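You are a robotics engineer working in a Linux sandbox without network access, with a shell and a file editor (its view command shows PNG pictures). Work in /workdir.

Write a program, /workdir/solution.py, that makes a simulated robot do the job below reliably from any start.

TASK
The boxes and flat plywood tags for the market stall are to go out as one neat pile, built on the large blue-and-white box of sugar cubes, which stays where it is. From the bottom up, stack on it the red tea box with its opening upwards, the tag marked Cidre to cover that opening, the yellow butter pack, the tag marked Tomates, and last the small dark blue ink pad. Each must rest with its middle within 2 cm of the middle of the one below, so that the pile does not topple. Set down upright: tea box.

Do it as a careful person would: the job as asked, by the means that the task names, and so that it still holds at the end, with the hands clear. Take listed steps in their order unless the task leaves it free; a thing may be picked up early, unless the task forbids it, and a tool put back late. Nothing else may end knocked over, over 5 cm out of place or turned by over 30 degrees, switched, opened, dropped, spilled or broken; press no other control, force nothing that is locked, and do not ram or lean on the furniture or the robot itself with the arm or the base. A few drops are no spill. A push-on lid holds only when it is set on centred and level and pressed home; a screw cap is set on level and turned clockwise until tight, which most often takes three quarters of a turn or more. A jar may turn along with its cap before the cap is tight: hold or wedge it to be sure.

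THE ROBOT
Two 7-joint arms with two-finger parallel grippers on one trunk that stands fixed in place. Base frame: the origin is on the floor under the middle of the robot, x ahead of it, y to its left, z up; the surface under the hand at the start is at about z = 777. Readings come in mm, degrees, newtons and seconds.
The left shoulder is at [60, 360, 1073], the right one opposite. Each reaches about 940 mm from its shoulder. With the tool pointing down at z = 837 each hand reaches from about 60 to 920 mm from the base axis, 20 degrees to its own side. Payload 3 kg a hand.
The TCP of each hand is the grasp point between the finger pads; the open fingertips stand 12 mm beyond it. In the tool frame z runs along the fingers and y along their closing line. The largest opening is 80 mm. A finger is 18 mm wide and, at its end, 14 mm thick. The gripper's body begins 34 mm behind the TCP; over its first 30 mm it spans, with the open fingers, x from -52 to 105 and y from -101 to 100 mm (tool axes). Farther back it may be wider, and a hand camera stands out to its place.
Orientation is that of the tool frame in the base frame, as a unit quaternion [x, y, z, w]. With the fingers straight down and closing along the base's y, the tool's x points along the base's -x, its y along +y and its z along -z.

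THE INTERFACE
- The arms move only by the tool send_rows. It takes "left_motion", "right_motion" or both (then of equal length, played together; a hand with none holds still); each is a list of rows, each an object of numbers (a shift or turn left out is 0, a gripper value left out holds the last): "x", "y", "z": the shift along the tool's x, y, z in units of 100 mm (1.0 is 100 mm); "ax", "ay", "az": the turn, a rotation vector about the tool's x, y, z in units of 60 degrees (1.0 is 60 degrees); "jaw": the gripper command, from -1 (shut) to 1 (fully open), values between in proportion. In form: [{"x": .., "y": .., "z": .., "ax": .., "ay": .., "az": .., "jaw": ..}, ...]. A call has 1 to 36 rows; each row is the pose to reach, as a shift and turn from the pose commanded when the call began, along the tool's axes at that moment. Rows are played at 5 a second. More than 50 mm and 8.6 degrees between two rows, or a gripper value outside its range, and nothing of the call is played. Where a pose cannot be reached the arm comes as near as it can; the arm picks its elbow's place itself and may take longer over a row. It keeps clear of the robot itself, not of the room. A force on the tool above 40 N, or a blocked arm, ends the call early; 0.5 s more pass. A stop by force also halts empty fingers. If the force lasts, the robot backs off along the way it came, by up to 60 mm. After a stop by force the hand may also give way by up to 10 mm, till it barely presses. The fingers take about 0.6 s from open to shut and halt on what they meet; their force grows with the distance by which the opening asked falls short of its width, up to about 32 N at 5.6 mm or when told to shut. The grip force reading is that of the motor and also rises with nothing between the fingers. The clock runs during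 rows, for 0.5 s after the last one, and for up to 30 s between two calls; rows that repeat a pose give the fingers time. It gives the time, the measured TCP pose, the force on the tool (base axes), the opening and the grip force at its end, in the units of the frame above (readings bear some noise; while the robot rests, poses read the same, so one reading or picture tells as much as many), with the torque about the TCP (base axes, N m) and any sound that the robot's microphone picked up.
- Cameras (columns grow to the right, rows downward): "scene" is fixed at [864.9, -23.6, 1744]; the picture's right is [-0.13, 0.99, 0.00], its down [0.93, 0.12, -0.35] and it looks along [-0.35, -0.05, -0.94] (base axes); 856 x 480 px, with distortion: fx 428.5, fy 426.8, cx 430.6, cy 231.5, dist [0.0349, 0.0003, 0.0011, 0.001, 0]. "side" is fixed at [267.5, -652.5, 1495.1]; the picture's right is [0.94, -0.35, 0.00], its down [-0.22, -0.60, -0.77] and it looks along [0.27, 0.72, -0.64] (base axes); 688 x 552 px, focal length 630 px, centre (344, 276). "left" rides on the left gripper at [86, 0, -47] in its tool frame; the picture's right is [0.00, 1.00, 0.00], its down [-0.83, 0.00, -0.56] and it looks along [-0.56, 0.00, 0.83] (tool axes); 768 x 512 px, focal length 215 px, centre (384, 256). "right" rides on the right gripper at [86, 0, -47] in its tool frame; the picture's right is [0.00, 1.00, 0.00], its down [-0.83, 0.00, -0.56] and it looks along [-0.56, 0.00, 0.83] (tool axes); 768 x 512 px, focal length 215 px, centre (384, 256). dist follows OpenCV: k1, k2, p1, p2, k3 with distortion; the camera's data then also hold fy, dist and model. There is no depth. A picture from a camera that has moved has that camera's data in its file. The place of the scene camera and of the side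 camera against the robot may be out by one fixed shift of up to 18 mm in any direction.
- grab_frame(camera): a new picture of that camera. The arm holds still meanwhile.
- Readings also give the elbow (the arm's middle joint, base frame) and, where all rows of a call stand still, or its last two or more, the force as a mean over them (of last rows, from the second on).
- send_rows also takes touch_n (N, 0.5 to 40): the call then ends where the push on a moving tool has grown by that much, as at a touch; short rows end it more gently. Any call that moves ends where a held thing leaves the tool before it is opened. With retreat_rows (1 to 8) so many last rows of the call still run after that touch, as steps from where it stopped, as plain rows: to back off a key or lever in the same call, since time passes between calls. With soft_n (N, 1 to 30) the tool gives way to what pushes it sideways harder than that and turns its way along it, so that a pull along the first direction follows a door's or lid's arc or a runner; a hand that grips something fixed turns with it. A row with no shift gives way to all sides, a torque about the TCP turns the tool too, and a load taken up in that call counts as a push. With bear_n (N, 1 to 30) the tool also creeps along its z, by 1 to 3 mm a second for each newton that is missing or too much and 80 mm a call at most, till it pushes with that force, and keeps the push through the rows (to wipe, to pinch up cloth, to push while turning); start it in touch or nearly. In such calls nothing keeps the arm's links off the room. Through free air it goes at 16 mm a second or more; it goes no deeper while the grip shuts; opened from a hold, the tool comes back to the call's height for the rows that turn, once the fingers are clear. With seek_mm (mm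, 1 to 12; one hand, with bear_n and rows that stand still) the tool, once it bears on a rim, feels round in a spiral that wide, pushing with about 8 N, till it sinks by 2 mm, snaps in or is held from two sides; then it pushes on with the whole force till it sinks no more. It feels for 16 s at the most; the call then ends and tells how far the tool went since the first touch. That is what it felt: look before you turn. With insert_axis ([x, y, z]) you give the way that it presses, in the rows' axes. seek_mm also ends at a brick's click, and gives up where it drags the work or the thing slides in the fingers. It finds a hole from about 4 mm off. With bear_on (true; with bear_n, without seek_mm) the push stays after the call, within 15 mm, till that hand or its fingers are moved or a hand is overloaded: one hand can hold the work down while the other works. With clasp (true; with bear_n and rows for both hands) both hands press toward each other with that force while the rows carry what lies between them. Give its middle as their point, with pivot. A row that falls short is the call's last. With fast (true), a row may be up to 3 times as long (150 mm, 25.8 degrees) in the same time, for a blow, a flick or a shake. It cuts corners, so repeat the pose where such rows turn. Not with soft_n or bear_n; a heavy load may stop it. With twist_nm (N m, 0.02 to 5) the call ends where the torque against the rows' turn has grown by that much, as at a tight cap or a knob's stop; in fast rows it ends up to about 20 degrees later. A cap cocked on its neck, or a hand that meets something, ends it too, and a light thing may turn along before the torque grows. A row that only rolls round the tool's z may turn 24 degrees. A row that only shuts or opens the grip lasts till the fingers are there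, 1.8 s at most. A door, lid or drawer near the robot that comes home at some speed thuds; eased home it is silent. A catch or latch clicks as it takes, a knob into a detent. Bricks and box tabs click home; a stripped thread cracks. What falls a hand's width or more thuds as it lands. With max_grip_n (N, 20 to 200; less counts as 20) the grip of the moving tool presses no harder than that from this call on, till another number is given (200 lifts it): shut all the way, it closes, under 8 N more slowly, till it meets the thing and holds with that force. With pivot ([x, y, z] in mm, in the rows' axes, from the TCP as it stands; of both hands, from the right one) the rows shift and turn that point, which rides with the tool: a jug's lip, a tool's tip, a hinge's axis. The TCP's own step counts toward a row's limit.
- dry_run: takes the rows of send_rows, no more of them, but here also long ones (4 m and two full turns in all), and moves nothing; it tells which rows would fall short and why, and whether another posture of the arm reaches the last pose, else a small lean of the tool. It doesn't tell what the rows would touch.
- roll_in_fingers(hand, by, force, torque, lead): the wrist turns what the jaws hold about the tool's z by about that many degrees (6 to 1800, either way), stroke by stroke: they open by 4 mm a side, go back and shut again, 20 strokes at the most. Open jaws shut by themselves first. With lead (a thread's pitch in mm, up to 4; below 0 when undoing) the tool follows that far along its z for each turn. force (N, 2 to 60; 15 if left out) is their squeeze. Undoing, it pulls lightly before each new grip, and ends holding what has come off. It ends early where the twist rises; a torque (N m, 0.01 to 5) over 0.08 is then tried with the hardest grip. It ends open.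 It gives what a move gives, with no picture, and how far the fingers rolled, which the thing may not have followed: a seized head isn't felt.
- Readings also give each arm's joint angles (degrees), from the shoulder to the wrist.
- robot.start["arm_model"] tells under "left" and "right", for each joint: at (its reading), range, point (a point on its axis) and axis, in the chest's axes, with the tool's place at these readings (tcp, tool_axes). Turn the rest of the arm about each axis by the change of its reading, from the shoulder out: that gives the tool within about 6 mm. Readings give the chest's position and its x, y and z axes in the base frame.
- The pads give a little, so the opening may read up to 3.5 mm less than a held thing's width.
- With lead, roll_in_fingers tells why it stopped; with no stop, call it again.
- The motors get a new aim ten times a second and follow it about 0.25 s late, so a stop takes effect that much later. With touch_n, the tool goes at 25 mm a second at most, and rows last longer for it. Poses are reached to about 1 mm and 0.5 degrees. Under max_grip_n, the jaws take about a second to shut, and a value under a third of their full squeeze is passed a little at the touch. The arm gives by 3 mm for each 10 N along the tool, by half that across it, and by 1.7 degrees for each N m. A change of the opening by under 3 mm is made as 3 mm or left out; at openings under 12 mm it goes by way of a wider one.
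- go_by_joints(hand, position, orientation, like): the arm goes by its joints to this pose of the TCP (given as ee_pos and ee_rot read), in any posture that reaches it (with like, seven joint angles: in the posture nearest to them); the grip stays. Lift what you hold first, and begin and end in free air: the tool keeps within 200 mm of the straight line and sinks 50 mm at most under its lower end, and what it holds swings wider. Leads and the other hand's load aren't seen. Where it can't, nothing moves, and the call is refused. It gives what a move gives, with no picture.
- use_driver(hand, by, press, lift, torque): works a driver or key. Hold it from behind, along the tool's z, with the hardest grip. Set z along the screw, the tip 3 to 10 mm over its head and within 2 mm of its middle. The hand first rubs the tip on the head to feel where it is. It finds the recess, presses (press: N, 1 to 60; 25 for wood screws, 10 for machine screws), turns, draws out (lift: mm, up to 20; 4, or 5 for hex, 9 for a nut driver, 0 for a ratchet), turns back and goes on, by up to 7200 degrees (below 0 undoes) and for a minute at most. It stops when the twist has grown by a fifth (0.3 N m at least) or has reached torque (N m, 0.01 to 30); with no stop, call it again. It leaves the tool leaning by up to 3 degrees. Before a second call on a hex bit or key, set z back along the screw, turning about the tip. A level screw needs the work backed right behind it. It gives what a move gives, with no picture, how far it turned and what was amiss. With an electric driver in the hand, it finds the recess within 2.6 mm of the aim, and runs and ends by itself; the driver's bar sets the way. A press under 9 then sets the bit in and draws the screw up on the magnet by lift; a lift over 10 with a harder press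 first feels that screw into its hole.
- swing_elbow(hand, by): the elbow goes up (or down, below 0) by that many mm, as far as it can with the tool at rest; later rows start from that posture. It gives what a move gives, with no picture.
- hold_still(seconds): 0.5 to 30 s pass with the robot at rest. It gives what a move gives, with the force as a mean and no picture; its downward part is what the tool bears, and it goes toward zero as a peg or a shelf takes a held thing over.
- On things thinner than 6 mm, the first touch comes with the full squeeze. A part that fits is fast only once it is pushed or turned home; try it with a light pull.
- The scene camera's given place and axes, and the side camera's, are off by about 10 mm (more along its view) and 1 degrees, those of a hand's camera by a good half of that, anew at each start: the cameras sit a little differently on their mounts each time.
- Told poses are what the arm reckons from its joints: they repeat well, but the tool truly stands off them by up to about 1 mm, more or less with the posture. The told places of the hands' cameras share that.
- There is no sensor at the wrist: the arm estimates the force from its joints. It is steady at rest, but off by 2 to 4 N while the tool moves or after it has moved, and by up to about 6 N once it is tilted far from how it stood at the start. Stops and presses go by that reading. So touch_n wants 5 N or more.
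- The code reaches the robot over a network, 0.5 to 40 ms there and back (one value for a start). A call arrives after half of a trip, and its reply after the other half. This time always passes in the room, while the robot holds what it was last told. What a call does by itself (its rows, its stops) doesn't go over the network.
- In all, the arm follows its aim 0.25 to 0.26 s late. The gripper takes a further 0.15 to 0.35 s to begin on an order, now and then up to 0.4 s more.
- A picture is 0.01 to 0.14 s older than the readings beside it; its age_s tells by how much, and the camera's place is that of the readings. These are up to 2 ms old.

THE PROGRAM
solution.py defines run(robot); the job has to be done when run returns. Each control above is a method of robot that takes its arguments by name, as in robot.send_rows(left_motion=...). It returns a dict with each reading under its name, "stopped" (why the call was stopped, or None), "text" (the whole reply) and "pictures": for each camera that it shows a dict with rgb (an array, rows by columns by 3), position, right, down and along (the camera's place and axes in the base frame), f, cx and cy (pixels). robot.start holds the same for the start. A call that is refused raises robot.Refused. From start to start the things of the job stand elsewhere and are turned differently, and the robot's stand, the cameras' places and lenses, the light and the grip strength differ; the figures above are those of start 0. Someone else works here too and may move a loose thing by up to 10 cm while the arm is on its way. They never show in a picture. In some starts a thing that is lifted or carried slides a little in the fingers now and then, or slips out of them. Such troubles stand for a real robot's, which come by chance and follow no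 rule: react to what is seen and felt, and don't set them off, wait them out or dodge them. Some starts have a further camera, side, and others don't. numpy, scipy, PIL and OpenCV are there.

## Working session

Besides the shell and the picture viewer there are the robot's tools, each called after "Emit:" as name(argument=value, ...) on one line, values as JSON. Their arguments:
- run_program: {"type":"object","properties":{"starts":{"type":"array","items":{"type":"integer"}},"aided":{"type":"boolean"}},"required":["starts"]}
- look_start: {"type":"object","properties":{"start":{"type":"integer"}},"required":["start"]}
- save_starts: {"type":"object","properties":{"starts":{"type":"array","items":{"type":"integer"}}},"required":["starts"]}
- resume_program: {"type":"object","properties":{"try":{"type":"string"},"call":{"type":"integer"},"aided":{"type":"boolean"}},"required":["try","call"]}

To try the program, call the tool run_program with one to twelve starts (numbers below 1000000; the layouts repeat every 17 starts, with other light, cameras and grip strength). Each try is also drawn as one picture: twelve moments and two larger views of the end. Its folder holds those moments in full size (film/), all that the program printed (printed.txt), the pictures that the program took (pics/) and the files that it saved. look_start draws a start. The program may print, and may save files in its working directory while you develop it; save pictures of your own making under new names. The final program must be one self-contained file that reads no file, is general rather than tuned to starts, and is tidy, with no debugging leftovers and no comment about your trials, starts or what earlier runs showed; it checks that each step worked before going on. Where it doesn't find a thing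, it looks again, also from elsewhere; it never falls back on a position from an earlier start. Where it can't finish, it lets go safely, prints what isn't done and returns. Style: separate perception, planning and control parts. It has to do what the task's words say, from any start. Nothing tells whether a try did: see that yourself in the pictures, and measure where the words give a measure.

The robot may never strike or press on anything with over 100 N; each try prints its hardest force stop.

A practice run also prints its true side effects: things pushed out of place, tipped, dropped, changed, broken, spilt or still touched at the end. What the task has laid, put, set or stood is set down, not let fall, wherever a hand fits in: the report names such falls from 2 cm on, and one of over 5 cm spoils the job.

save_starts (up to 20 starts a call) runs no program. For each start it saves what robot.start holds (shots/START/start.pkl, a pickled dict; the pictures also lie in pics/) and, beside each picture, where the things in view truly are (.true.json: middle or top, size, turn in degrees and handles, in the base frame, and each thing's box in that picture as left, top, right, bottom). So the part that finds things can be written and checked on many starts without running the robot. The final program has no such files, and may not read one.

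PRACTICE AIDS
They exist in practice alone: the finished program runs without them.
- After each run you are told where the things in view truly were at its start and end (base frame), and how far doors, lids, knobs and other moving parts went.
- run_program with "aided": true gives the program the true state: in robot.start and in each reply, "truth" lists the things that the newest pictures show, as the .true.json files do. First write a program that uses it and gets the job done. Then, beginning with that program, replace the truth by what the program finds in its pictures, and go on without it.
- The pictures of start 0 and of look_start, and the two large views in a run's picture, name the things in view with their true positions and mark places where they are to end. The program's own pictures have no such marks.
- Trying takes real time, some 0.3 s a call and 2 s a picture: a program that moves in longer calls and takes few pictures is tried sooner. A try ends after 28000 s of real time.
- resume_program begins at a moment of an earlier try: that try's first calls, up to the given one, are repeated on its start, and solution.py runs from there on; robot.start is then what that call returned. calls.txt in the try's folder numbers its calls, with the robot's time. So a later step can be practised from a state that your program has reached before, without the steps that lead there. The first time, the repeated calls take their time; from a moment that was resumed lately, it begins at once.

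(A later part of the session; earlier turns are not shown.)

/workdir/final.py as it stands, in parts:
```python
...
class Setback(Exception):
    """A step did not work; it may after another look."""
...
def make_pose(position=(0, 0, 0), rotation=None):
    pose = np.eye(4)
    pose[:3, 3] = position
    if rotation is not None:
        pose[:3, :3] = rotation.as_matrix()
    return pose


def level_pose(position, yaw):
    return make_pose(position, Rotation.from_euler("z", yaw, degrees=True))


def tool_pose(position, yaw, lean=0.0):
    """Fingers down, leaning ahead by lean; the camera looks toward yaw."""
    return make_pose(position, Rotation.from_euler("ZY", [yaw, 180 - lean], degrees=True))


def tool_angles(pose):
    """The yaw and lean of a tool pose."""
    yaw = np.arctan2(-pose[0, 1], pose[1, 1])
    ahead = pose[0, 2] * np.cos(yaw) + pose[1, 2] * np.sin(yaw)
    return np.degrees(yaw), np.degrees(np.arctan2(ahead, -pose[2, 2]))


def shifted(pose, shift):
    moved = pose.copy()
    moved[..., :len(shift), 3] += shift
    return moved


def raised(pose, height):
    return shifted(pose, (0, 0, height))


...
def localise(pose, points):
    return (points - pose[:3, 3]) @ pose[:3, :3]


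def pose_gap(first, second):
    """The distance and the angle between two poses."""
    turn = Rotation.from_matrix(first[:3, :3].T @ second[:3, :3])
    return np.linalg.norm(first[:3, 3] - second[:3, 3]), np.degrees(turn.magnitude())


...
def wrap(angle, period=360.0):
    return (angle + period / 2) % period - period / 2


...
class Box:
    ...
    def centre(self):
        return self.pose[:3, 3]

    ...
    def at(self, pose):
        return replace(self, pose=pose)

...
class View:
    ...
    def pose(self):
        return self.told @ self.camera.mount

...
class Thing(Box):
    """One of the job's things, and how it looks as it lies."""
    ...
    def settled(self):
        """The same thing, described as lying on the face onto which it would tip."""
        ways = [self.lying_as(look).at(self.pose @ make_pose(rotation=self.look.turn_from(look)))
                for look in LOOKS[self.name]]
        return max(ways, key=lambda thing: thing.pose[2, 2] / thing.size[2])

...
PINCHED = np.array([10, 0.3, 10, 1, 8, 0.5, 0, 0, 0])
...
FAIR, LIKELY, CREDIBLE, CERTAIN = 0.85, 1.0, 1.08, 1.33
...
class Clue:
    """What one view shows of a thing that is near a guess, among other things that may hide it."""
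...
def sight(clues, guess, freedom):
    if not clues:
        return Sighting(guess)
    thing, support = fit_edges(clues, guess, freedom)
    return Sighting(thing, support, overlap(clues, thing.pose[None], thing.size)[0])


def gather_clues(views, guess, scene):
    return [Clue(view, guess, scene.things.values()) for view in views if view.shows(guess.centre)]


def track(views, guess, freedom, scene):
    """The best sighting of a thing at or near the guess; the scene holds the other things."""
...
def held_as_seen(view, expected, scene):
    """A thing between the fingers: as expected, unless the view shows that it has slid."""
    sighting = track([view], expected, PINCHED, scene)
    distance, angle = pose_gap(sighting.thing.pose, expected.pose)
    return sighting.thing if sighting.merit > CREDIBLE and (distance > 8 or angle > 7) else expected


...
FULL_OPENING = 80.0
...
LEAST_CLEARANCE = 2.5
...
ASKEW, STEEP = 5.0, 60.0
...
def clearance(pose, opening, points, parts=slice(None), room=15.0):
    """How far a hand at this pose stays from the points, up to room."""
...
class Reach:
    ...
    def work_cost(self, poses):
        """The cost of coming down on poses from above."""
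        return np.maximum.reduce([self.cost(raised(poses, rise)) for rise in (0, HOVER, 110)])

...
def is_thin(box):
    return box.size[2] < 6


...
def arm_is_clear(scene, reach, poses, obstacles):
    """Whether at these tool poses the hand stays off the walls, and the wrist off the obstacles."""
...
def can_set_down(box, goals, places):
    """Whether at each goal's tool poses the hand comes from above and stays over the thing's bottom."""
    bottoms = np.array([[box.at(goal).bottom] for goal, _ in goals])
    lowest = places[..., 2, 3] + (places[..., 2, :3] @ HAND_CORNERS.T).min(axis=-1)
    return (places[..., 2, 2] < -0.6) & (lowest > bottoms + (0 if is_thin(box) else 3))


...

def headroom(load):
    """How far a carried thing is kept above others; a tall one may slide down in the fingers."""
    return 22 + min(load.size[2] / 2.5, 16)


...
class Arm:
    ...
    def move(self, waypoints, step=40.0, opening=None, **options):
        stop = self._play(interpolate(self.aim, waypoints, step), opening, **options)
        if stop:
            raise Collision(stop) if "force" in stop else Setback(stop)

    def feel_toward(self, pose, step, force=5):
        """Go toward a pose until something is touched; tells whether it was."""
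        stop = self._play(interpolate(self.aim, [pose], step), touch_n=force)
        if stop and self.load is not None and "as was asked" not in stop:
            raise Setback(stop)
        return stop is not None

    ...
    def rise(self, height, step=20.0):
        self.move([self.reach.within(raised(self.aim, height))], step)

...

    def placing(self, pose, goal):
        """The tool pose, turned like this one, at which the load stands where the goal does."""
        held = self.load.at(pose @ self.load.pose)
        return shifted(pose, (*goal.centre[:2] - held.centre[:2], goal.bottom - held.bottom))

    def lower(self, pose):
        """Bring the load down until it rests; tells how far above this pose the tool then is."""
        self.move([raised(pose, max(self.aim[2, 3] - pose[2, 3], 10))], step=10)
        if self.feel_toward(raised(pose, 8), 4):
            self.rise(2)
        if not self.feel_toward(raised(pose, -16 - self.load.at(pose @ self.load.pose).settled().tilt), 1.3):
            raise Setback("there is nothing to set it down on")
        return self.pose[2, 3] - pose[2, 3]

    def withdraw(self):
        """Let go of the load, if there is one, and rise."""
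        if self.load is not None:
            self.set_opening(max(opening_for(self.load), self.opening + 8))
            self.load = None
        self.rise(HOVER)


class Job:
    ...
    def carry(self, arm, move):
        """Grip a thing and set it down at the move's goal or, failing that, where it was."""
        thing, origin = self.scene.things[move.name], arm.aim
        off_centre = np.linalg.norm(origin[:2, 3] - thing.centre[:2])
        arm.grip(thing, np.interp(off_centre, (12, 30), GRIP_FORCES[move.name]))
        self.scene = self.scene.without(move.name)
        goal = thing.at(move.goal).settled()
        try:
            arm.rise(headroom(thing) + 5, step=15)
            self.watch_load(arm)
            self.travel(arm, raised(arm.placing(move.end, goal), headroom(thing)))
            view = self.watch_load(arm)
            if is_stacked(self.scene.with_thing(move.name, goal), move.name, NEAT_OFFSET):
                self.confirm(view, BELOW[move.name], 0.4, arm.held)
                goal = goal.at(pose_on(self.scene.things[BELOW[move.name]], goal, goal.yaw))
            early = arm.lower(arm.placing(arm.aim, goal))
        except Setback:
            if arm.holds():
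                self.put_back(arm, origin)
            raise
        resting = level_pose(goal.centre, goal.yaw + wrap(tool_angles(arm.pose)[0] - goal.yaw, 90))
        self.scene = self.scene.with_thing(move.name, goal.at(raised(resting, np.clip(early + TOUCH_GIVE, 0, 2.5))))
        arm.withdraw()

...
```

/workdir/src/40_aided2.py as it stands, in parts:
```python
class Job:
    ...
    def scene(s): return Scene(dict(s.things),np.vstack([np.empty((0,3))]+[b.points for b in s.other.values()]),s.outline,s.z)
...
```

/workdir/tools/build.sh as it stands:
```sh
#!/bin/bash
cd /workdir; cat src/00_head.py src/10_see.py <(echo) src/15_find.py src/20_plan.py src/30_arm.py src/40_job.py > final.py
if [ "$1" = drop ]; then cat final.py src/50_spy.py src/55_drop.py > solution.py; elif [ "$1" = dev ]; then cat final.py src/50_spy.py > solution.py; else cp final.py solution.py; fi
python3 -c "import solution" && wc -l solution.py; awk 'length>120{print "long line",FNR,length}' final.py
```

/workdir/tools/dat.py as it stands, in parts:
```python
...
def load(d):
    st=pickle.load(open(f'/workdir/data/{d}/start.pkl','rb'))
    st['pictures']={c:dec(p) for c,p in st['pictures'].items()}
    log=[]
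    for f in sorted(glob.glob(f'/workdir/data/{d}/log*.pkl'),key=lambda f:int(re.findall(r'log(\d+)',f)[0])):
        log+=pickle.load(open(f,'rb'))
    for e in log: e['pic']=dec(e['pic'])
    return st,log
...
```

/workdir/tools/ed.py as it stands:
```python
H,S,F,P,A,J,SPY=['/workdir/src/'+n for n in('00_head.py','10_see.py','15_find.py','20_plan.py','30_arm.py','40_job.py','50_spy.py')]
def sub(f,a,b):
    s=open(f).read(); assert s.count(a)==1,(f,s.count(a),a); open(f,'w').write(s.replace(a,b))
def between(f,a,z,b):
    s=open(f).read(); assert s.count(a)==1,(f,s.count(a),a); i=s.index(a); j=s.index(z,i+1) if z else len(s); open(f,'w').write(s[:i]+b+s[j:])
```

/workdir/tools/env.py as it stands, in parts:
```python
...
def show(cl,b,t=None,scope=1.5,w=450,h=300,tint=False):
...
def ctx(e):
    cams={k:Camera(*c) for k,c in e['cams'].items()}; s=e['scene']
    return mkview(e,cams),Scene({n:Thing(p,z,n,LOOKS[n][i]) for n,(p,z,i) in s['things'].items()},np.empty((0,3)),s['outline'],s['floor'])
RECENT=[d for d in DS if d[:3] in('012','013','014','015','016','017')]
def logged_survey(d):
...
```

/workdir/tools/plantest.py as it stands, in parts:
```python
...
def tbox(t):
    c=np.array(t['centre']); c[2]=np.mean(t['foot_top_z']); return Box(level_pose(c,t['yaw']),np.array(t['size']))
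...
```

View /workdir/viz/a.png

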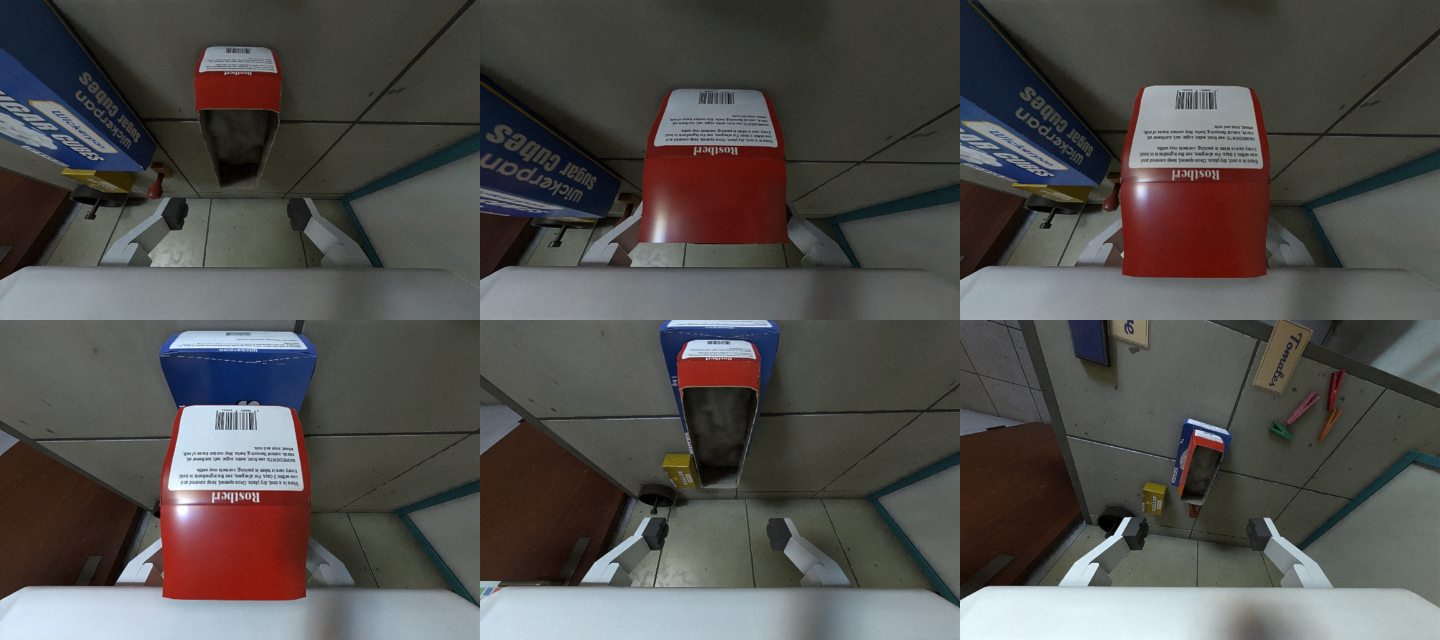

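```bash
cd /workdir && cat > /tmp/e.py <<'EOF'
exec(open('/workdir/tools/ed.py').read())
sub(A,'''"as was asked" not in stop''','''"force" not in stop''')
between(A,'    def placing(self','    def withdraw','''    def lower(self, pose):
        """Bring the load down until it rests; tells how far above this pose the tool then is.

        A thin load gives way in the fingers before its touch is felt, so it goes by height.
        """
        self.move([raised(pose, max(self.aim[2, 3] - pose[2, 3], 10))], step=10)
        if self.feel_toward(raised(pose, 8), 4):
            self.rise(2)
        held = self.held.settled()
        sinking = held.centre[2] - held.bottom - held.size[2] / 2
        if is_thin(held):
            self.feel_toward(raised(pose, -sinking - 3), 1.3)
        elif not self.feel_toward(raised(pose, -sinking - 16), 1.3):
            raise Setback("there is nothing to set it down on")
        return self.pose[2, 3] - pose[2, 3]

''')
sub(P,'''def headroom(load):''','''def placing(pose, load, goal):
    """The tool pose, turned like this one, at which a load (tool frame) stands where the goal does."""
    held = load.at(pose @ load.pose)
    return shifted(pose, (*goal.centre[:2] - held.centre[:2], goal.bottom - held.bottom))


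def plan_setting_down(scene, reach, pose, load, goal):
    """The tool pose for setting a load down; where there is room, the hand leans to make up for its droop."""
    yaw, lean = tool_angles(pose)
    ahead, _, upward = localise(level_pose((0, 0, 0), yaw), load.at(pose @ load.pose).settled().pose[:3, 2])
    droop = np.degrees(np.arctan2(ahead, upward))
    if abs(droop) > ASKEW and not is_thin(load):
        place = placing(tool_pose(pose[:3, 3], yaw, np.clip(lean + droop, -48, 48)), load, goal)
        obstacles = scene.obstacles()
        room = clearance(place, FULL_OPENING, obstacles[obstacles[:, 2] > goal.bottom + 2])
        if (reach.work_cost(place) < 2 and room > LEAST_CLEARANCE and arm_is_clear(scene, reach, [place], obstacles)
                and can_set_down(goal, [(goal.pose, 0.0)], place).all()):
            return place
    return placing(pose, load, goal)


def headroom(load):''')
sub(J,"arm.placing(move.end, goal)","placing(move.end, arm.load, goal)")
sub(J,"arm.lower(arm.placing(arm.aim, goal))","arm.lower(plan_setting_down(self.scene, arm.reach, arm.aim, arm.load, goal))")
EOF
python3 /tmp/e.py; tools/build.sh; grep -h "TRACK.*held" runs/01[2-8]_start*/printed.txt runs/022*/printed.txt | awk '{for(i=1;i<=NF;i++){if($i=="gap"){g=$(i+1);a=$(i+2)} if($i=="ttilt")t=$(i+1)} if((g>8||a>7||(t>6&&t<60))) print}' | grep -v LIE | cut -c9-170 | head -50
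```

```text
2090 solution.py
#234 ink pad held sup 0.88 ov 0.84 merit 1.47 gap 8.3 0.4 at [717. -78. 969.] yaw 144 tilt 0 err [ 1.2 -0.4 -2.6] -0.0 ttilt 1
#986 tag Tomates held sup 0.88 ov 0.64 merit 1.33 gap 0.7 0.4 at [574. -19. 837.] yaw 105 tilt 31 err [-1.5 -0.4  1.2] 0.5 ttilt 29
#988 tag Tomates held sup 0.93 ov 0.63 merit 1.38 gap 0.7 0.3 at [525. -21. 857.] yaw 105 tilt 30 err [-1.3 -0.3  1.2] 0.0 ttilt 29
#75 tea box held sup 0.19 ov 0.41 merit 0.48 gap 6.0 2.1 at [ 623. 1027.  870.] yaw 5 tilt 2 err [ 2.6  0.8 16.8] 0.2 ttilt 27 BIGERR
#77 tea box held sup 0.42 ov 0.53 merit 0.79 gap 5.9 3.5 at [575. 879. 862.] yaw 5 tilt 3 err [ 2.2 -0.7 11.5] -2.3 ttilt 24 BIGERR
#56 tea box held sup 0.19 ov 0.48 merit 0.53 gap 4.2 2.9 at [875.  -6. 866.] yaw 134 tilt 3 err [ 2.1  0.  14.9] 0.3 ttilt 27 BIGERR
#58 tea box held sup 0.43 ov 0.68 merit 0.90 gap 1.9 10.7 at [ 704. -211.  861.] yaw 133 tilt 11 err [ 5.2  0.4 12.1] 0.2 ttilt 24 BIGERR
#54 butter pack held sup 1.00 ov 0.95 merit 1.66 gap 3.2 4.4 at [ 667. -157.  829.] yaw 140 tilt 4 err [ 2.6 -0.5  1.1] -0.2 ttilt 11
#56 butter pack held sup 1.00 ov 0.94 merit 1.66 gap 3.2 6.1 at [ 640. -233.  824.] yaw 138 tilt 6 err [ 1.5 -0.3  0.2] 0.4 ttilt 11
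#81 butter pack held sup 0.94 ov 0.96 merit 1.61 gap 6.9 8.5 at [578. 535. 959.] yaw -86 tilt 8 err [ 1.4 -0.4 -7. ] 0.6 ttilt 1
#95 tea box held sup 0.38 ov 0.48 merit 0.72 gap 5.6 6.8 at [928. 109. 854.] yaw 144 tilt 7 err [ 7.4  1.1 17.2] 0.6 ttilt 26 BIGERR
#97 tea box held sup 0.58 ov 0.69 merit 1.07 gap 4.8 10.1 at [577. -64. 838.] yaw 142 tilt 10 err [2.6 0.2 9. ] 0.4 ttilt 19 BIGERR
#229 tea box held sup 0.88 ov 0.55 merit 1.26 gap 11.4 3.3 at [487. 439. 905.] yaw 132 tilt 3 err [-0.8  1.1 -1.6] 0.0 ttilt 3
#183 tag Cidre held sup 0.96 ov 0.70 merit 1.45 gap 0.6 0.9 at [520. 251. 826.] yaw 3 tilt 34 err [-1.1  0.   0. ] -0.5 ttilt 34
#185 tag Cidre held sup 0.96 ov 0.60 merit 1.38 gap 3.1 2.8 at [419. 252. 846.] yaw 2 tilt 30 err [-1.3  0.1  0.3] 0.3 ttilt 30
#141 butter pack held sup 0.53 ov 0.93 merit 1.18 gap 10.2 11.4 at [573. 540. 958.] yaw -85 tilt 11 err [ 2.7  0.4 -9.1] 0.9 ttilt 0 BIGERR
#164 tea box held sup 0.69 ov 0.76 merit 1.23 gap 11.1 21.9 at [ 622. 1026.  859.] yaw 7 tilt 22 err [1.4 0.6 5.6] 0.7 ttilt 27
#167 tea box held sup 0.25 ov 0.26 merit 0.44 gap 4.3 2.3 at [575. 901. 882.] yaw 6 tilt 24 err [8.2 1.  9.8] 1.1 ttilt 44 BIGERR
#89 tea box held sup 0.56 ov 0.76 merit 1.09 gap 4.7 9.5 at [922. 112. 851.] yaw 143 tilt 10 err [ 7.8  0.4 15.2] 0.6 ttilt 23 BIGERR
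#91 tea box held sup 0.68 ov 0.75 merit 1.20 gap 8.0 6.8 at [649. -89. 849.] yaw 143 tilt 16 err [5.  0.4 8.1] 0.8 ttilt 23 BIGERR
#103 tea box held sup 0.46 ov 0.89 merit 1.09 gap 18.4 1.6 at [858.  23. 875.] yaw 133 tilt 2 err [11.8 -2.  22.3] 0.5 ttilt 22 BIGERR
#179 tea box held sup 0.82 ov 0.59 merit 1.23 gap 12.5 0.7 at [446. 517. 839.] yaw 98 tilt 1 err [ -3.2  -0.1 -13.2] 0.7 ttilt 0 BIGERR
#463 ink pad held sup 0.82 ov 0.01 merit 0.83 gap 4.3 7.4 at [ 616. -173.  804.] yaw -10 tilt 7 err [-0.  -0.3 -3.8] -0.2 ttilt 0
#465 ink pad held sup 0.81 ov 0.08 merit 0.86 gap 4.3 7.5 at [821. -26. 978.] yaw 49 tilt 7 err [-0.3  0.1 -4.2] 0.0 ttilt 0
#104 tea box held sup 0.36 ov 0.42 merit 0.66 gap 2.6 2.6 at [853.  31. 858.] yaw 132 tilt 3 err [ 0.5 -1.7  3.7] 0.3 ttilt 18
#107 tea box held sup 0.79 ov 0.64 merit 1.24 gap 12.1 1.7 at [665. 521. 891.] yaw 173 tilt 2 err [ -2.    0.  -12.2] -0.3 ttilt 0 BIGERR
```

```bash
cd /workdir && for f in runs/01[2-8]_start*/printed.txt; do awk -v f=${f:5:12} '/^PLAN/{p=$0} /TRACK.*tea box held/{for(i=1;i<=NF;i++)if($i=="ttilt")t=$(i+1); s=(t>6&&t<60)} /^   #/{prev=last; last=$0} /LOWER/{if(s){print f,"ttilt",t,$0,substr(p,10,70); print substr(prev,1,130); print substr(last,1,110)}; s=0}' $f; done
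```

```text
012_start55/ ttilt 24   LOWER early -0.9 tea box REMOVE left cost 4.6 grip [-33.  -0.  26.] [ 5. 32.] [ 5. 32.]
   #79 t=98.8 l n=8 [547.3, 876.4, 859.2] F=[-0.9, -1.5, 4.8] w=64.3 g=13.9  
   #80 t=101.5 l n=16 [547.9, 876.4, 850.5] F=[-0.8, -1.8, 4.5] w=64.3 g=14.7 stopped in row 11 (left hand): t
012_start56/ ttilt 24   LOWER early -1.7 tea box REMOVE left cost 4.4 grip [33.  0. 26.] [-47.  32.] [-47.  32.
   #60 t=83.0 l n=8 [682.3, -187.5, 855.6] F=[0.6, 0.8, 0.3] w=64.4 g=14.6  
   #61 t=85.8 l n=15 [682.7, -187.8, 847.6] F=[-0.9, 1.2, 0.4] w=64.4 g=14.2 stopped in row 11 (left hand): th
014_start67/ ttilt 19   LOWER early 3.0 tea box REMOVE left cost 7.1 grip [33. -0. 27.] [-38.  32.] [-38.  32.
   #99 t=106.3 l n=7 [551.1, -45.3, 841.0] F=[-0.9, 2.0, 0.8] w=59.8 g=18.1  
   #100 t=108.2 l n=19 [550.9, -45.8, 835.7] F=[0.0, 1.7, 1.4] w=59.8 g=18.1 stopped in row 7 (left hand): the
015_start89/ ttilt 44   LOWER early 25.0  tea box REMOVE left cost 5.1 grip [-33.  -0.  26.] [ 6. 32.] [ 6. 32.
   #170 t=169.5 l n=1 [549.9, 897.0, 912.6] F=[0.3, 0.4, -3.3] w=64.3 g=17.2  
   #171 t=171.3 l n=36 [549.8, 897.2, 907.4] F=[0.7, -0.6, -1.9] w=64.3 g=17.4 stopped in row 7 (left hand): t
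016_start101 ttilt 23   LOWER early 9.2 tea box REMOVE left cost 7.0 grip [33.  0. 27.] [-37.  32.] [-37.  32.
   #94 t=100.9 l n=1 [631.0, -74.4, 874.7] F=[1.5, 1.4, 0.6] w=59.8 g=18.3  
   #95 t=103.1 l n=36 [630.5, -74.7, 867.7] F=[0.5, -0.6, 2.1] w=59.8 g=18.5 stopped in row 8 (left hand): the
```

```bash
cd /workdir && sed -i "s/'016','017')/'016','017','018','022')/" tools/env.py && cat > tools/heldcache.py <<'EOF'
exec(open('/workdir/tools/env.py').read())
import pickle
C=[]
for d in RECENT:
    try: st,log=load(d)
    except Exception: continue
    for i,e in enumerate(log):
        if 'watch_load' in e['note'] and e['truth']:
            name=e['note'].split(':')[0]; j=i-1
            while 'reach_for' not in log[j]['note']: j-=1
            try: v0,s0=ctx(log[j]); v,sc=ctx(e)
            except Exception as x: print(d,x); break
            t=s0.things[name]
            if not t.is_upright or t.tilt>3: continue
            turn=level_pose((0,0,0),wrap(tool_angles(v0.tool)[0]-t.yaw,180)); h=np.linalg.inv(v0.tool)@shifted(turn@shifted(t.pose,-t.centre),t.centre); h[1,3]=0
            ex=t.at(v.tool@h)
            T=[x for x in e['truth'] if 'size' in x and (x['name']==name or 'tag' in x['name'] and name in TAGS)]
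            if not T: continue
            T=min(T,key=lambda x:np.linalg.norm(tbox(x).centre-ex.centre))
            if T['tilt']>60 or ex.tilt>4: continue
            e2=dict(e); e2['pic']={**e['pic'],'rgb':cv2.imencode('.png',e['pic']['rgb'])[1]}
            C.append((d,e2,name,ex.pose,ex.size,T))
pickle.dump(C,open('/workdir/data/held.pkl','wb')); print(len(C))
EOF
cat > tools/heldtest.py <<'EOF'
exec(open('/workdir/tools/env.py').read())
import pickle,time
t0=time.time(); C=pickle.load(open('/workdir/data/held.pkl','rb'))
for d,e,name,p,z,T in C:
    e['pic']=dec(e['pic']); v,sc=ctx(e); ex=Thing(p,z,name,LOOKS[name][0])
    r=held_as_seen(v,ex,sc); tb=tbox(T)
    if r is not ex or T['tilt']>5 or np.linalg.norm(tb.centre-ex.centre)>7:
        s=track([v],ex,PINCHED,sc)
        print(d,e['n'],name[:7],'true tilt',T['tilt'],'dz %.0f dx %.0f'%((tb.centre-ex.centre)[2],localise(ex.pose,tb.centre)[0]),'| est tilt %.0f'%r.tilt,'err x %.0f bottom %.0f'%(localise(tb.pose,r.centre)[0],r.bottom-T['foot_top_z'][0]),'kept' if r is ex else '','merit %.2f -> %.2f'%(s.merit,sight(gather_clues([v],ex,sc),r,PINCHED).merit))
print((time.time()-t0)/len(C))
EOF
python3 tools/heldcache.py && python3 tools/heldtest.py
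```

```text
672
012_start24 234 ink pad true tilt 1 dz -6 dx -1 | est tilt 0 err x 1 bottom -2  merit 1.41 -> 1.41
012_start55 75 tea box true tilt 27 dz -15 dx -8 | est tilt 0 err x 8 bottom 43 kept merit 0.48 -> 0.48
012_start55 77 tea box true tilt 24 dz -13 dx -8 | est tilt 0 err x 8 bottom 38 kept merit 0.79 -> 0.79
012_start56 56 tea box true tilt 27 dz -15 dx 6 | est tilt 0 err x 6 bottom 42 kept merit 0.53 -> 0.53
012_start56 58 tea box true tilt 24 dz -12 dx 7 | est tilt 0 err x 7 bottom 37 kept merit 0.90 -> 0.90
012_start57 54 butter  true tilt 11 dz -3 dx -0 | est tilt 0 err x -0 bottom 13 kept merit 1.66 -> 1.66
012_start57 56 butter  true tilt 11 dz -2 dx -1 | est tilt 0 err x -1 bottom 13 kept merit 1.66 -> 1.66
013_start66 81 butter  true tilt 1 dz 0 dx 2 | est tilt 8 err x 1 bottom -12  merit 1.61 -> 1.57
013_start72 77 tea box true tilt 6 dz -3 dx -1 | est tilt 0 err x 1 bottom 10 kept merit 1.36 -> 1.36
014_start67 95 tea box true tilt 26 dz -12 dx 9 | est tilt 1 err x 9 bottom 38 kept merit 0.72 -> 0.72
014_start67 97 tea box true tilt 19 dz -14 dx 3 | est tilt 0 err x 3 bottom 34 kept merit 1.07 -> 1.07
014_start78 229 tea box true tilt 3 dz -10 dx -1 | est tilt 3 err x -1 bottom -2  merit 1.26 -> 1.27
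014_start83 141 butter  true tilt 0 dz -1 dx -0 | est tilt 11 err x 3 bottom -17  merit 1.18 -> 1.13
015_start89 164 tea box true tilt 27 dz -15 dx -7 | est tilt 22 err x 1 bottom 11  merit 1.23 -> 1.22
015_start89 167 tea box true tilt 44 dz -23 dx -16 | est tilt 0 err x 16 bottom 61 kept merit 0.43 -> 0.43
016_start101 89 tea box true tilt 23 dz -14 dx 12 | est tilt 10 err x 8 bottom 28  merit 1.09 -> 1.32
016_start101 91 tea box true tilt 23 dz -15 dx 12 | est tilt 0 err x 12 bottom 39 kept merit 0.76 -> 0.76
016_start102 103 tea box true tilt 22 dz -5 dx 5 | est tilt 2 err x 12 bottom 45  merit 1.09 -> 1.10
016_start103 179 tea box true tilt 0 dz 1 dx -2 | est tilt 1 err x -3 bottom -13  merit 1.23 -> 1.03
016_start103 181 tea box true tilt 0 dz 1 dx -1 | est tilt 4 err x -3 bottom -34  merit 1.26 -> 1.24
018_start102 104 tea box true tilt 18 dz -4 dx 3 | est tilt 0 err x 3 bottom 25 kept merit 0.66 -> 0.66
018_start98 107 tea box true tilt 0 dz 0 dx -1 | est tilt 2 err x -2 bottom -14  merit 1.24 -> 1.17
0.07925033853167579
```

```bash
cd /workdir && cat > /tmp/e.py <<'EOF'
exec(open('/workdir/tools/ed.py').read())
between(F,'def held_as_seen',None,'''def swung(box, tool, angle):
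    """A box, turned about the line along which the fingers close."""
    turn = make_pose(rotation=Rotation.from_euler("y", angle, degrees=True))
    return box.at(tool @ turn @ np.linalg.inv(tool) @ box.pose)


def held_as_seen(view, expected, scene):
    """A thing between the fingers: as expected, unless the view shows that it has slid or swung down."""
    clues = [Clue(view, expected, scene.things.values())]
    unmoved = sight(clues, expected, PINCHED / 5)
    guesses = [swung(expected, view.tool, angle) for angle in range(-48, 49, 6)]
    guesses += [expected.at(raised(expected.pose, -drop)) for drop in (7, 14)]
    best = max((sight(clues, guess, PINCHED) for guess in guesses if guess.centre[2] < expected.centre[2] + 2),
               key=lambda sighting: sighting.merit)
    distance, angle = pose_gap(best.thing.pose, expected.pose)
    moved = best.merit > max(unmoved.merit + 0.1, CREDIBLE) and (distance > 8 or angle > 7)
    return best.thing if moved else expected


''')
EOF
python3 /tmp/e.py; tools/build.sh; sed -i 's/s=track(\[v\],ex,PINCHED,sc)/s=sight([Clue(v,ex,sc.things.values())],ex,PINCHED\/5)/' tools/heldtest.py; python3 tools/heldtest.py
```

```text
2102 solution.py
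012_start24 234 ink pad true tilt 1 dz -6 dx -1 | est tilt 0 err x 1 bottom -2  merit 1.28 -> 1.42
012_start55 75 tea box true tilt 27 dz -15 dx -8 | est tilt 32 err x -4 bottom -4  merit 0.39 -> 1.43
012_start55 77 tea box true tilt 24 dz -13 dx -8 | est tilt 29 err x -3 bottom -5  merit 0.63 -> 1.40
012_start56 56 tea box true tilt 27 dz -15 dx 6 | est tilt 32 err x -4 bottom -7  merit 0.43 -> 1.44
012_start56 58 tea box true tilt 24 dz -12 dx 7 | est tilt 29 err x -3 bottom -7  merit 0.45 -> 1.49
012_start57 54 butter  true tilt 11 dz -3 dx -0 | est tilt 0 err x -0 bottom 13 kept merit 1.58 -> 1.66
012_start57 56 butter  true tilt 11 dz -2 dx -1 | est tilt 0 err x -1 bottom 13 kept merit 1.58 -> 1.66
013_start66 81 butter  true tilt 1 dz 0 dx 2 | est tilt 8 err x 1 bottom -12  merit 1.00 -> 1.57
013_start72 75 tea box true tilt 5 dz -2 dx 0 | est tilt 15 err x -3 bottom -17  merit 1.11 -> 1.31
013_start72 77 tea box true tilt 6 dz -3 dx -1 | est tilt 0 err x 1 bottom 10 kept merit 1.08 -> 1.36
014_start67 95 tea box true tilt 26 dz -12 dx 9 | est tilt 31 err x -2 bottom -5  merit 0.29 -> 1.42
014_start67 97 tea box true tilt 19 dz -14 dx 3 | est tilt 20 err x 1 bottom 2  merit 0.83 -> 1.48
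014_start78 229 tea box true tilt 3 dz -10 dx -1 | est tilt 3 err x -1 bottom -1  merit 0.62 -> 1.28
014_start81 191 tea box true tilt 0 dz 0 dx -2 | est tilt 2 err x -2 bottom -16  merit 1.06 -> 1.20
014_start83 139 butter  true tilt 0 dz -0 dx 0 | est tilt 12 err x 2 bottom -19  merit 0.97 -> 1.57
015_start89 164 tea box true tilt 27 dz -15 dx -7 | est tilt 32 err x -4 bottom -6  merit 0.45 -> 1.42
015_start89 167 tea box true tilt 44 dz -23 dx -16 | est tilt 0 err x 16 bottom 61 kept merit 0.33 -> 0.43
016_start101 89 tea box true tilt 23 dz -14 dx 12 | est tilt 20 err x 2 bottom 5  merit 0.66 -> 1.35
016_start101 91 tea box true tilt 23 dz -15 dx 12 | est tilt 21 err x 2 bottom 5  merit 0.70 -> 1.34
016_start102 103 tea box true tilt 22 dz -5 dx 5 | est tilt 18 err x 0 bottom 10  merit 0.41 -> 1.18
018_start102 104 tea box true tilt 18 dz -4 dx 3 | est tilt 0 err x 3 bottom 25 kept merit 0.68 -> 0.66
0.5195181061114583
```

```bash
cd /workdir && cat > /tmp/v.py <<'EOF'
exec(open('/workdir/tools/env.py').read())
import pickle
C=pickle.load(open('/workdir/data/held.pkl','rb')); ims=[]
for d,e,name,p,z,T in C:
    if (d[-2:],e['n']) in (('66',81),('83',139),('81',191),('02',104),('89',167),('57',54)):
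        e['pic']=dec(e['pic']); v,sc=ctx(e); ex=Thing(p,z,name,LOOKS[name][0]); r=held_as_seen(v,ex,sc); print(d,z,T['size'])
        ims.append(show(Clue(v,ex,sc.things.values()),r,ex,w=400,h=280))
cv2.imwrite('viz/a.png',np.vstack([np.hstack(ims[:3]),np.hstack(ims[3:6])]))
EOF
python3 /tmp/v.py
```

```text
012_start57 [99.1303862  61.19000572 37.8241785 ] [100.0, 62.0, 40.0]
013_start66 [98.11699795 60.19794592 38.15013182] [100.0, 62.0, 40.0]
014_start81 [137.94853399  66.2649323   77.09678616] [140.0, 66.0, 78.0]
014_start83 [97.40907336 59.02759259 38.45651755] [100.0, 62.0, 40.0]
015_start89 [137.77106202  65.53135009  76.51032441] [140.0, 66.0, 78.0]
018_start102 [136.66904281  64.79770653  76.40764545] [140.0, 66.0, 78.0]
```

View /workdir/viz/a.png

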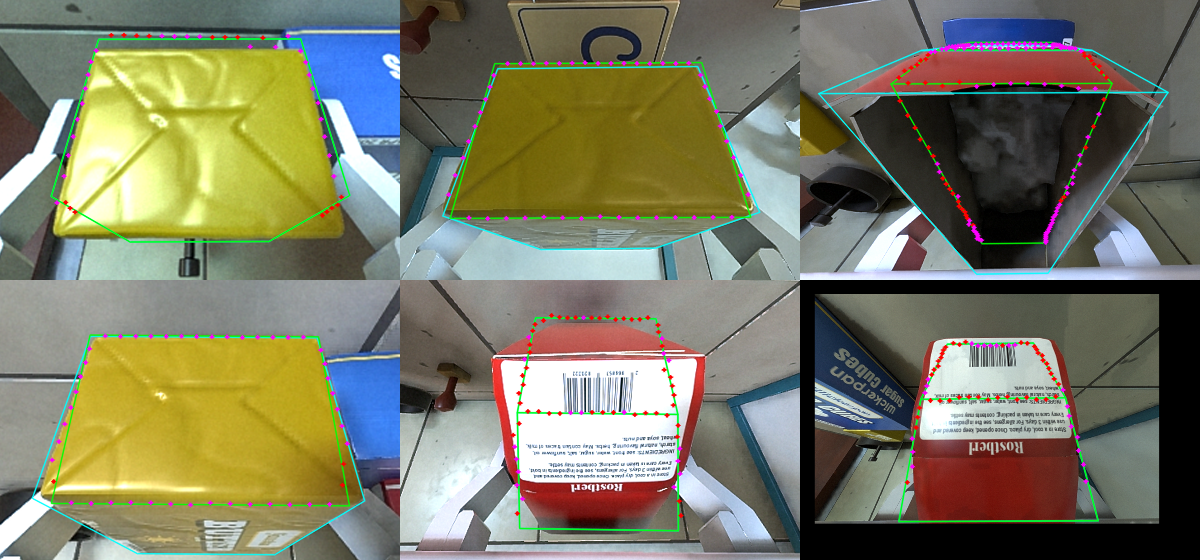

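```bash
cd /workdir && cat > /tmp/e.py <<'EOF'
exec(open('/workdir/tools/ed.py').read())
between(F,'    unmoved = sight(',None,'''    unmoved = sight(clues, expected, PINCHED / 5)
    if unmoved.merit > FAIR:
        return expected
    guesses = [swung(expected, view.tool, angle) for angle in range(-48, 49, 4)]
    guesses += [expected.at(raised(expected.pose, -drop)) for drop in (7, 14)]
    best = max((sight(clues, guess, PINCHED) for guess in guesses if guess.centre[2] < expected.centre[2] + 2),
               key=lambda sighting: sighting.merit)
    return best.thing if best.merit > max(unmoved.merit + 0.3, FAIR) else expected


''')
EOF
python3 /tmp/e.py; tools/build.sh; python3 tools/heldtest.py
```

```text
2102 solution.py
012_start24 66 ink pad true tilt 0 dz 0 dx -0 | est tilt 15 err x -1 bottom -22  merit 0.69 -> 0.59
012_start55 75 tea box true tilt 27 dz -15 dx -8 | est tilt 32 err x -4 bottom -4  merit 0.39 -> 1.43
012_start55 77 tea box true tilt 24 dz -13 dx -8 | est tilt 28 err x -3 bottom -5  merit 0.63 -> 1.40
012_start56 56 tea box true tilt 27 dz -15 dx 6 | est tilt 32 err x -4 bottom -6  merit 0.43 -> 1.44
012_start56 58 tea box true tilt 24 dz -12 dx 7 | est tilt 29 err x -3 bottom -7  merit 0.45 -> 1.48
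012_start57 54 butter  true tilt 11 dz -3 dx -0 | est tilt 0 err x -0 bottom 13 kept merit 1.58 -> 1.66
012_start57 56 butter  true tilt 11 dz -2 dx -1 | est tilt 0 err x -1 bottom 13 kept merit 1.58 -> 1.66
012_start57 169 ink pad true tilt 0 dz 1 dx -0 | est tilt 24 err x -7 bottom -18  merit 0.49 -> 0.92
012_start57 171 ink pad true tilt 0 dz 2 dx -0 | est tilt 27 err x -8 bottom -22  merit 0.37 -> 0.86
013_start67 202 ink pad true tilt 1 dz -6 dx 1 | est tilt 10 err x 1 bottom -14  merit 0.47 -> 0.87
013_start72 77 tea box true tilt 6 dz -3 dx -1 | est tilt 0 err x 1 bottom 10 kept merit 1.08 -> 1.36
014_start67 95 tea box true tilt 26 dz -12 dx 9 | est tilt 30 err x -2 bottom -4  merit 0.29 -> 1.41
014_start67 97 tea box true tilt 19 dz -14 dx 3 | est tilt 20 err x 1 bottom 2  merit 0.83 -> 1.48
014_start78 229 tea box true tilt 3 dz -10 dx -1 | est tilt 3 err x -1 bottom -1  merit 0.62 -> 1.28
014_start83 141 butter  true tilt 0 dz -1 dx -0 | est tilt 5 err x 1 bottom -7  merit 0.84 -> 0.97
015_start89 164 tea box true tilt 27 dz -15 dx -7 | est tilt 32 err x -3 bottom -6  merit 0.45 -> 1.43
015_start89 167 tea box true tilt 44 dz -23 dx -16 | est tilt 43 err x -2 bottom 3  merit 0.33 -> 1.13
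016_start101 89 tea box true tilt 23 dz -14 dx 12 | est tilt 21 err x 1 bottom 3  merit 0.66 -> 1.33
016_start101 91 tea box true tilt 23 dz -15 dx 12 | est tilt 21 err x 2 bottom 5  merit 0.70 -> 1.34
016_start101 397 ink pad true tilt 0 dz 1 dx 0 | est tilt 8 err x -1 bottom -11  merit 0.58 -> 0.97
016_start102 103 tea box true tilt 22 dz -5 dx 5 | est tilt 19 err x 1 bottom 8  merit 0.41 -> 1.43
018_start102 104 tea box true tilt 18 dz -4 dx 3 | est tilt 14 err x 2 bottom 6  merit 0.68 -> 1.24
018_start105 128 ink pad true tilt 0 dz -1 dx -1 | est tilt 9 err x -0 bottom -12  merit 0.58 -> 0.77
018_start97 241 ink pad true tilt 0 dz -2 dx 1 | est tilt 24 err x -4 bottom -33  merit 0.53 -> 0.76
018_start97 243 ink pad true tilt 4 dz -4 dx 1 | est tilt 23 err x -5 bottom -28  merit 0.29 -> 0.97
0.09650498522179467
```

```bash
cd /workdir && sed -i 's/max(unmoved.merit + 0.3, FAIR)/max(unmoved.merit + 0.3, CREDIBLE)/' src/15_find.py; tools/build.sh; python3 tools/heldtest.py | grep -v "tea box true tilt [0-9][0-9]"
```

```text
2102 solution.py
012_start57 54 butter  true tilt 11 dz -3 dx -0 | est tilt 0 err x -0 bottom 13 kept merit 1.58 -> 1.66
012_start57 56 butter  true tilt 11 dz -2 dx -1 | est tilt 0 err x -1 bottom 13 kept merit 1.58 -> 1.66
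013_start72 77 tea box true tilt 6 dz -3 dx -1 | est tilt 0 err x 1 bottom 10 kept merit 1.08 -> 1.36
014_start78 229 tea box true tilt 3 dz -10 dx -1 | est tilt 3 err x -1 bottom -1  merit 0.62 -> 1.28
014_start83 141 butter  true tilt 0 dz -1 dx -0 | est tilt 5 err x 1 bottom -7  merit 0.84 -> 0.97
0.09480539638371695
```

```bash
cd /workdir && cat tools/build.sh && tools/build.sh && wc -l solution.py && python3 -c "import ast;ast.parse(open('solution.py').read())" && ls runs | tail -5
```

```text
#!/bin/bash
cd /workdir; cat src/00_head.py src/10_see.py <(echo) src/15_find.py src/20_plan.py src/30_arm.py src/40_job.py > final.py
if [ "$1" = drop ]; then cat final.py src/50_spy.py src/55_drop.py > solution.py; elif [ "$1" = dev ]; then cat final.py src/50_spy.py > solution.py; else cp final.py solution.py; fi
python3 -c "import solution" && wc -l solution.py; awk 'length>120{print "long line",FNR,length}' final.py
2102 solution.py
2102 solution.py
021_start120
021_start121
022_start114
022_start119
023_start114
```

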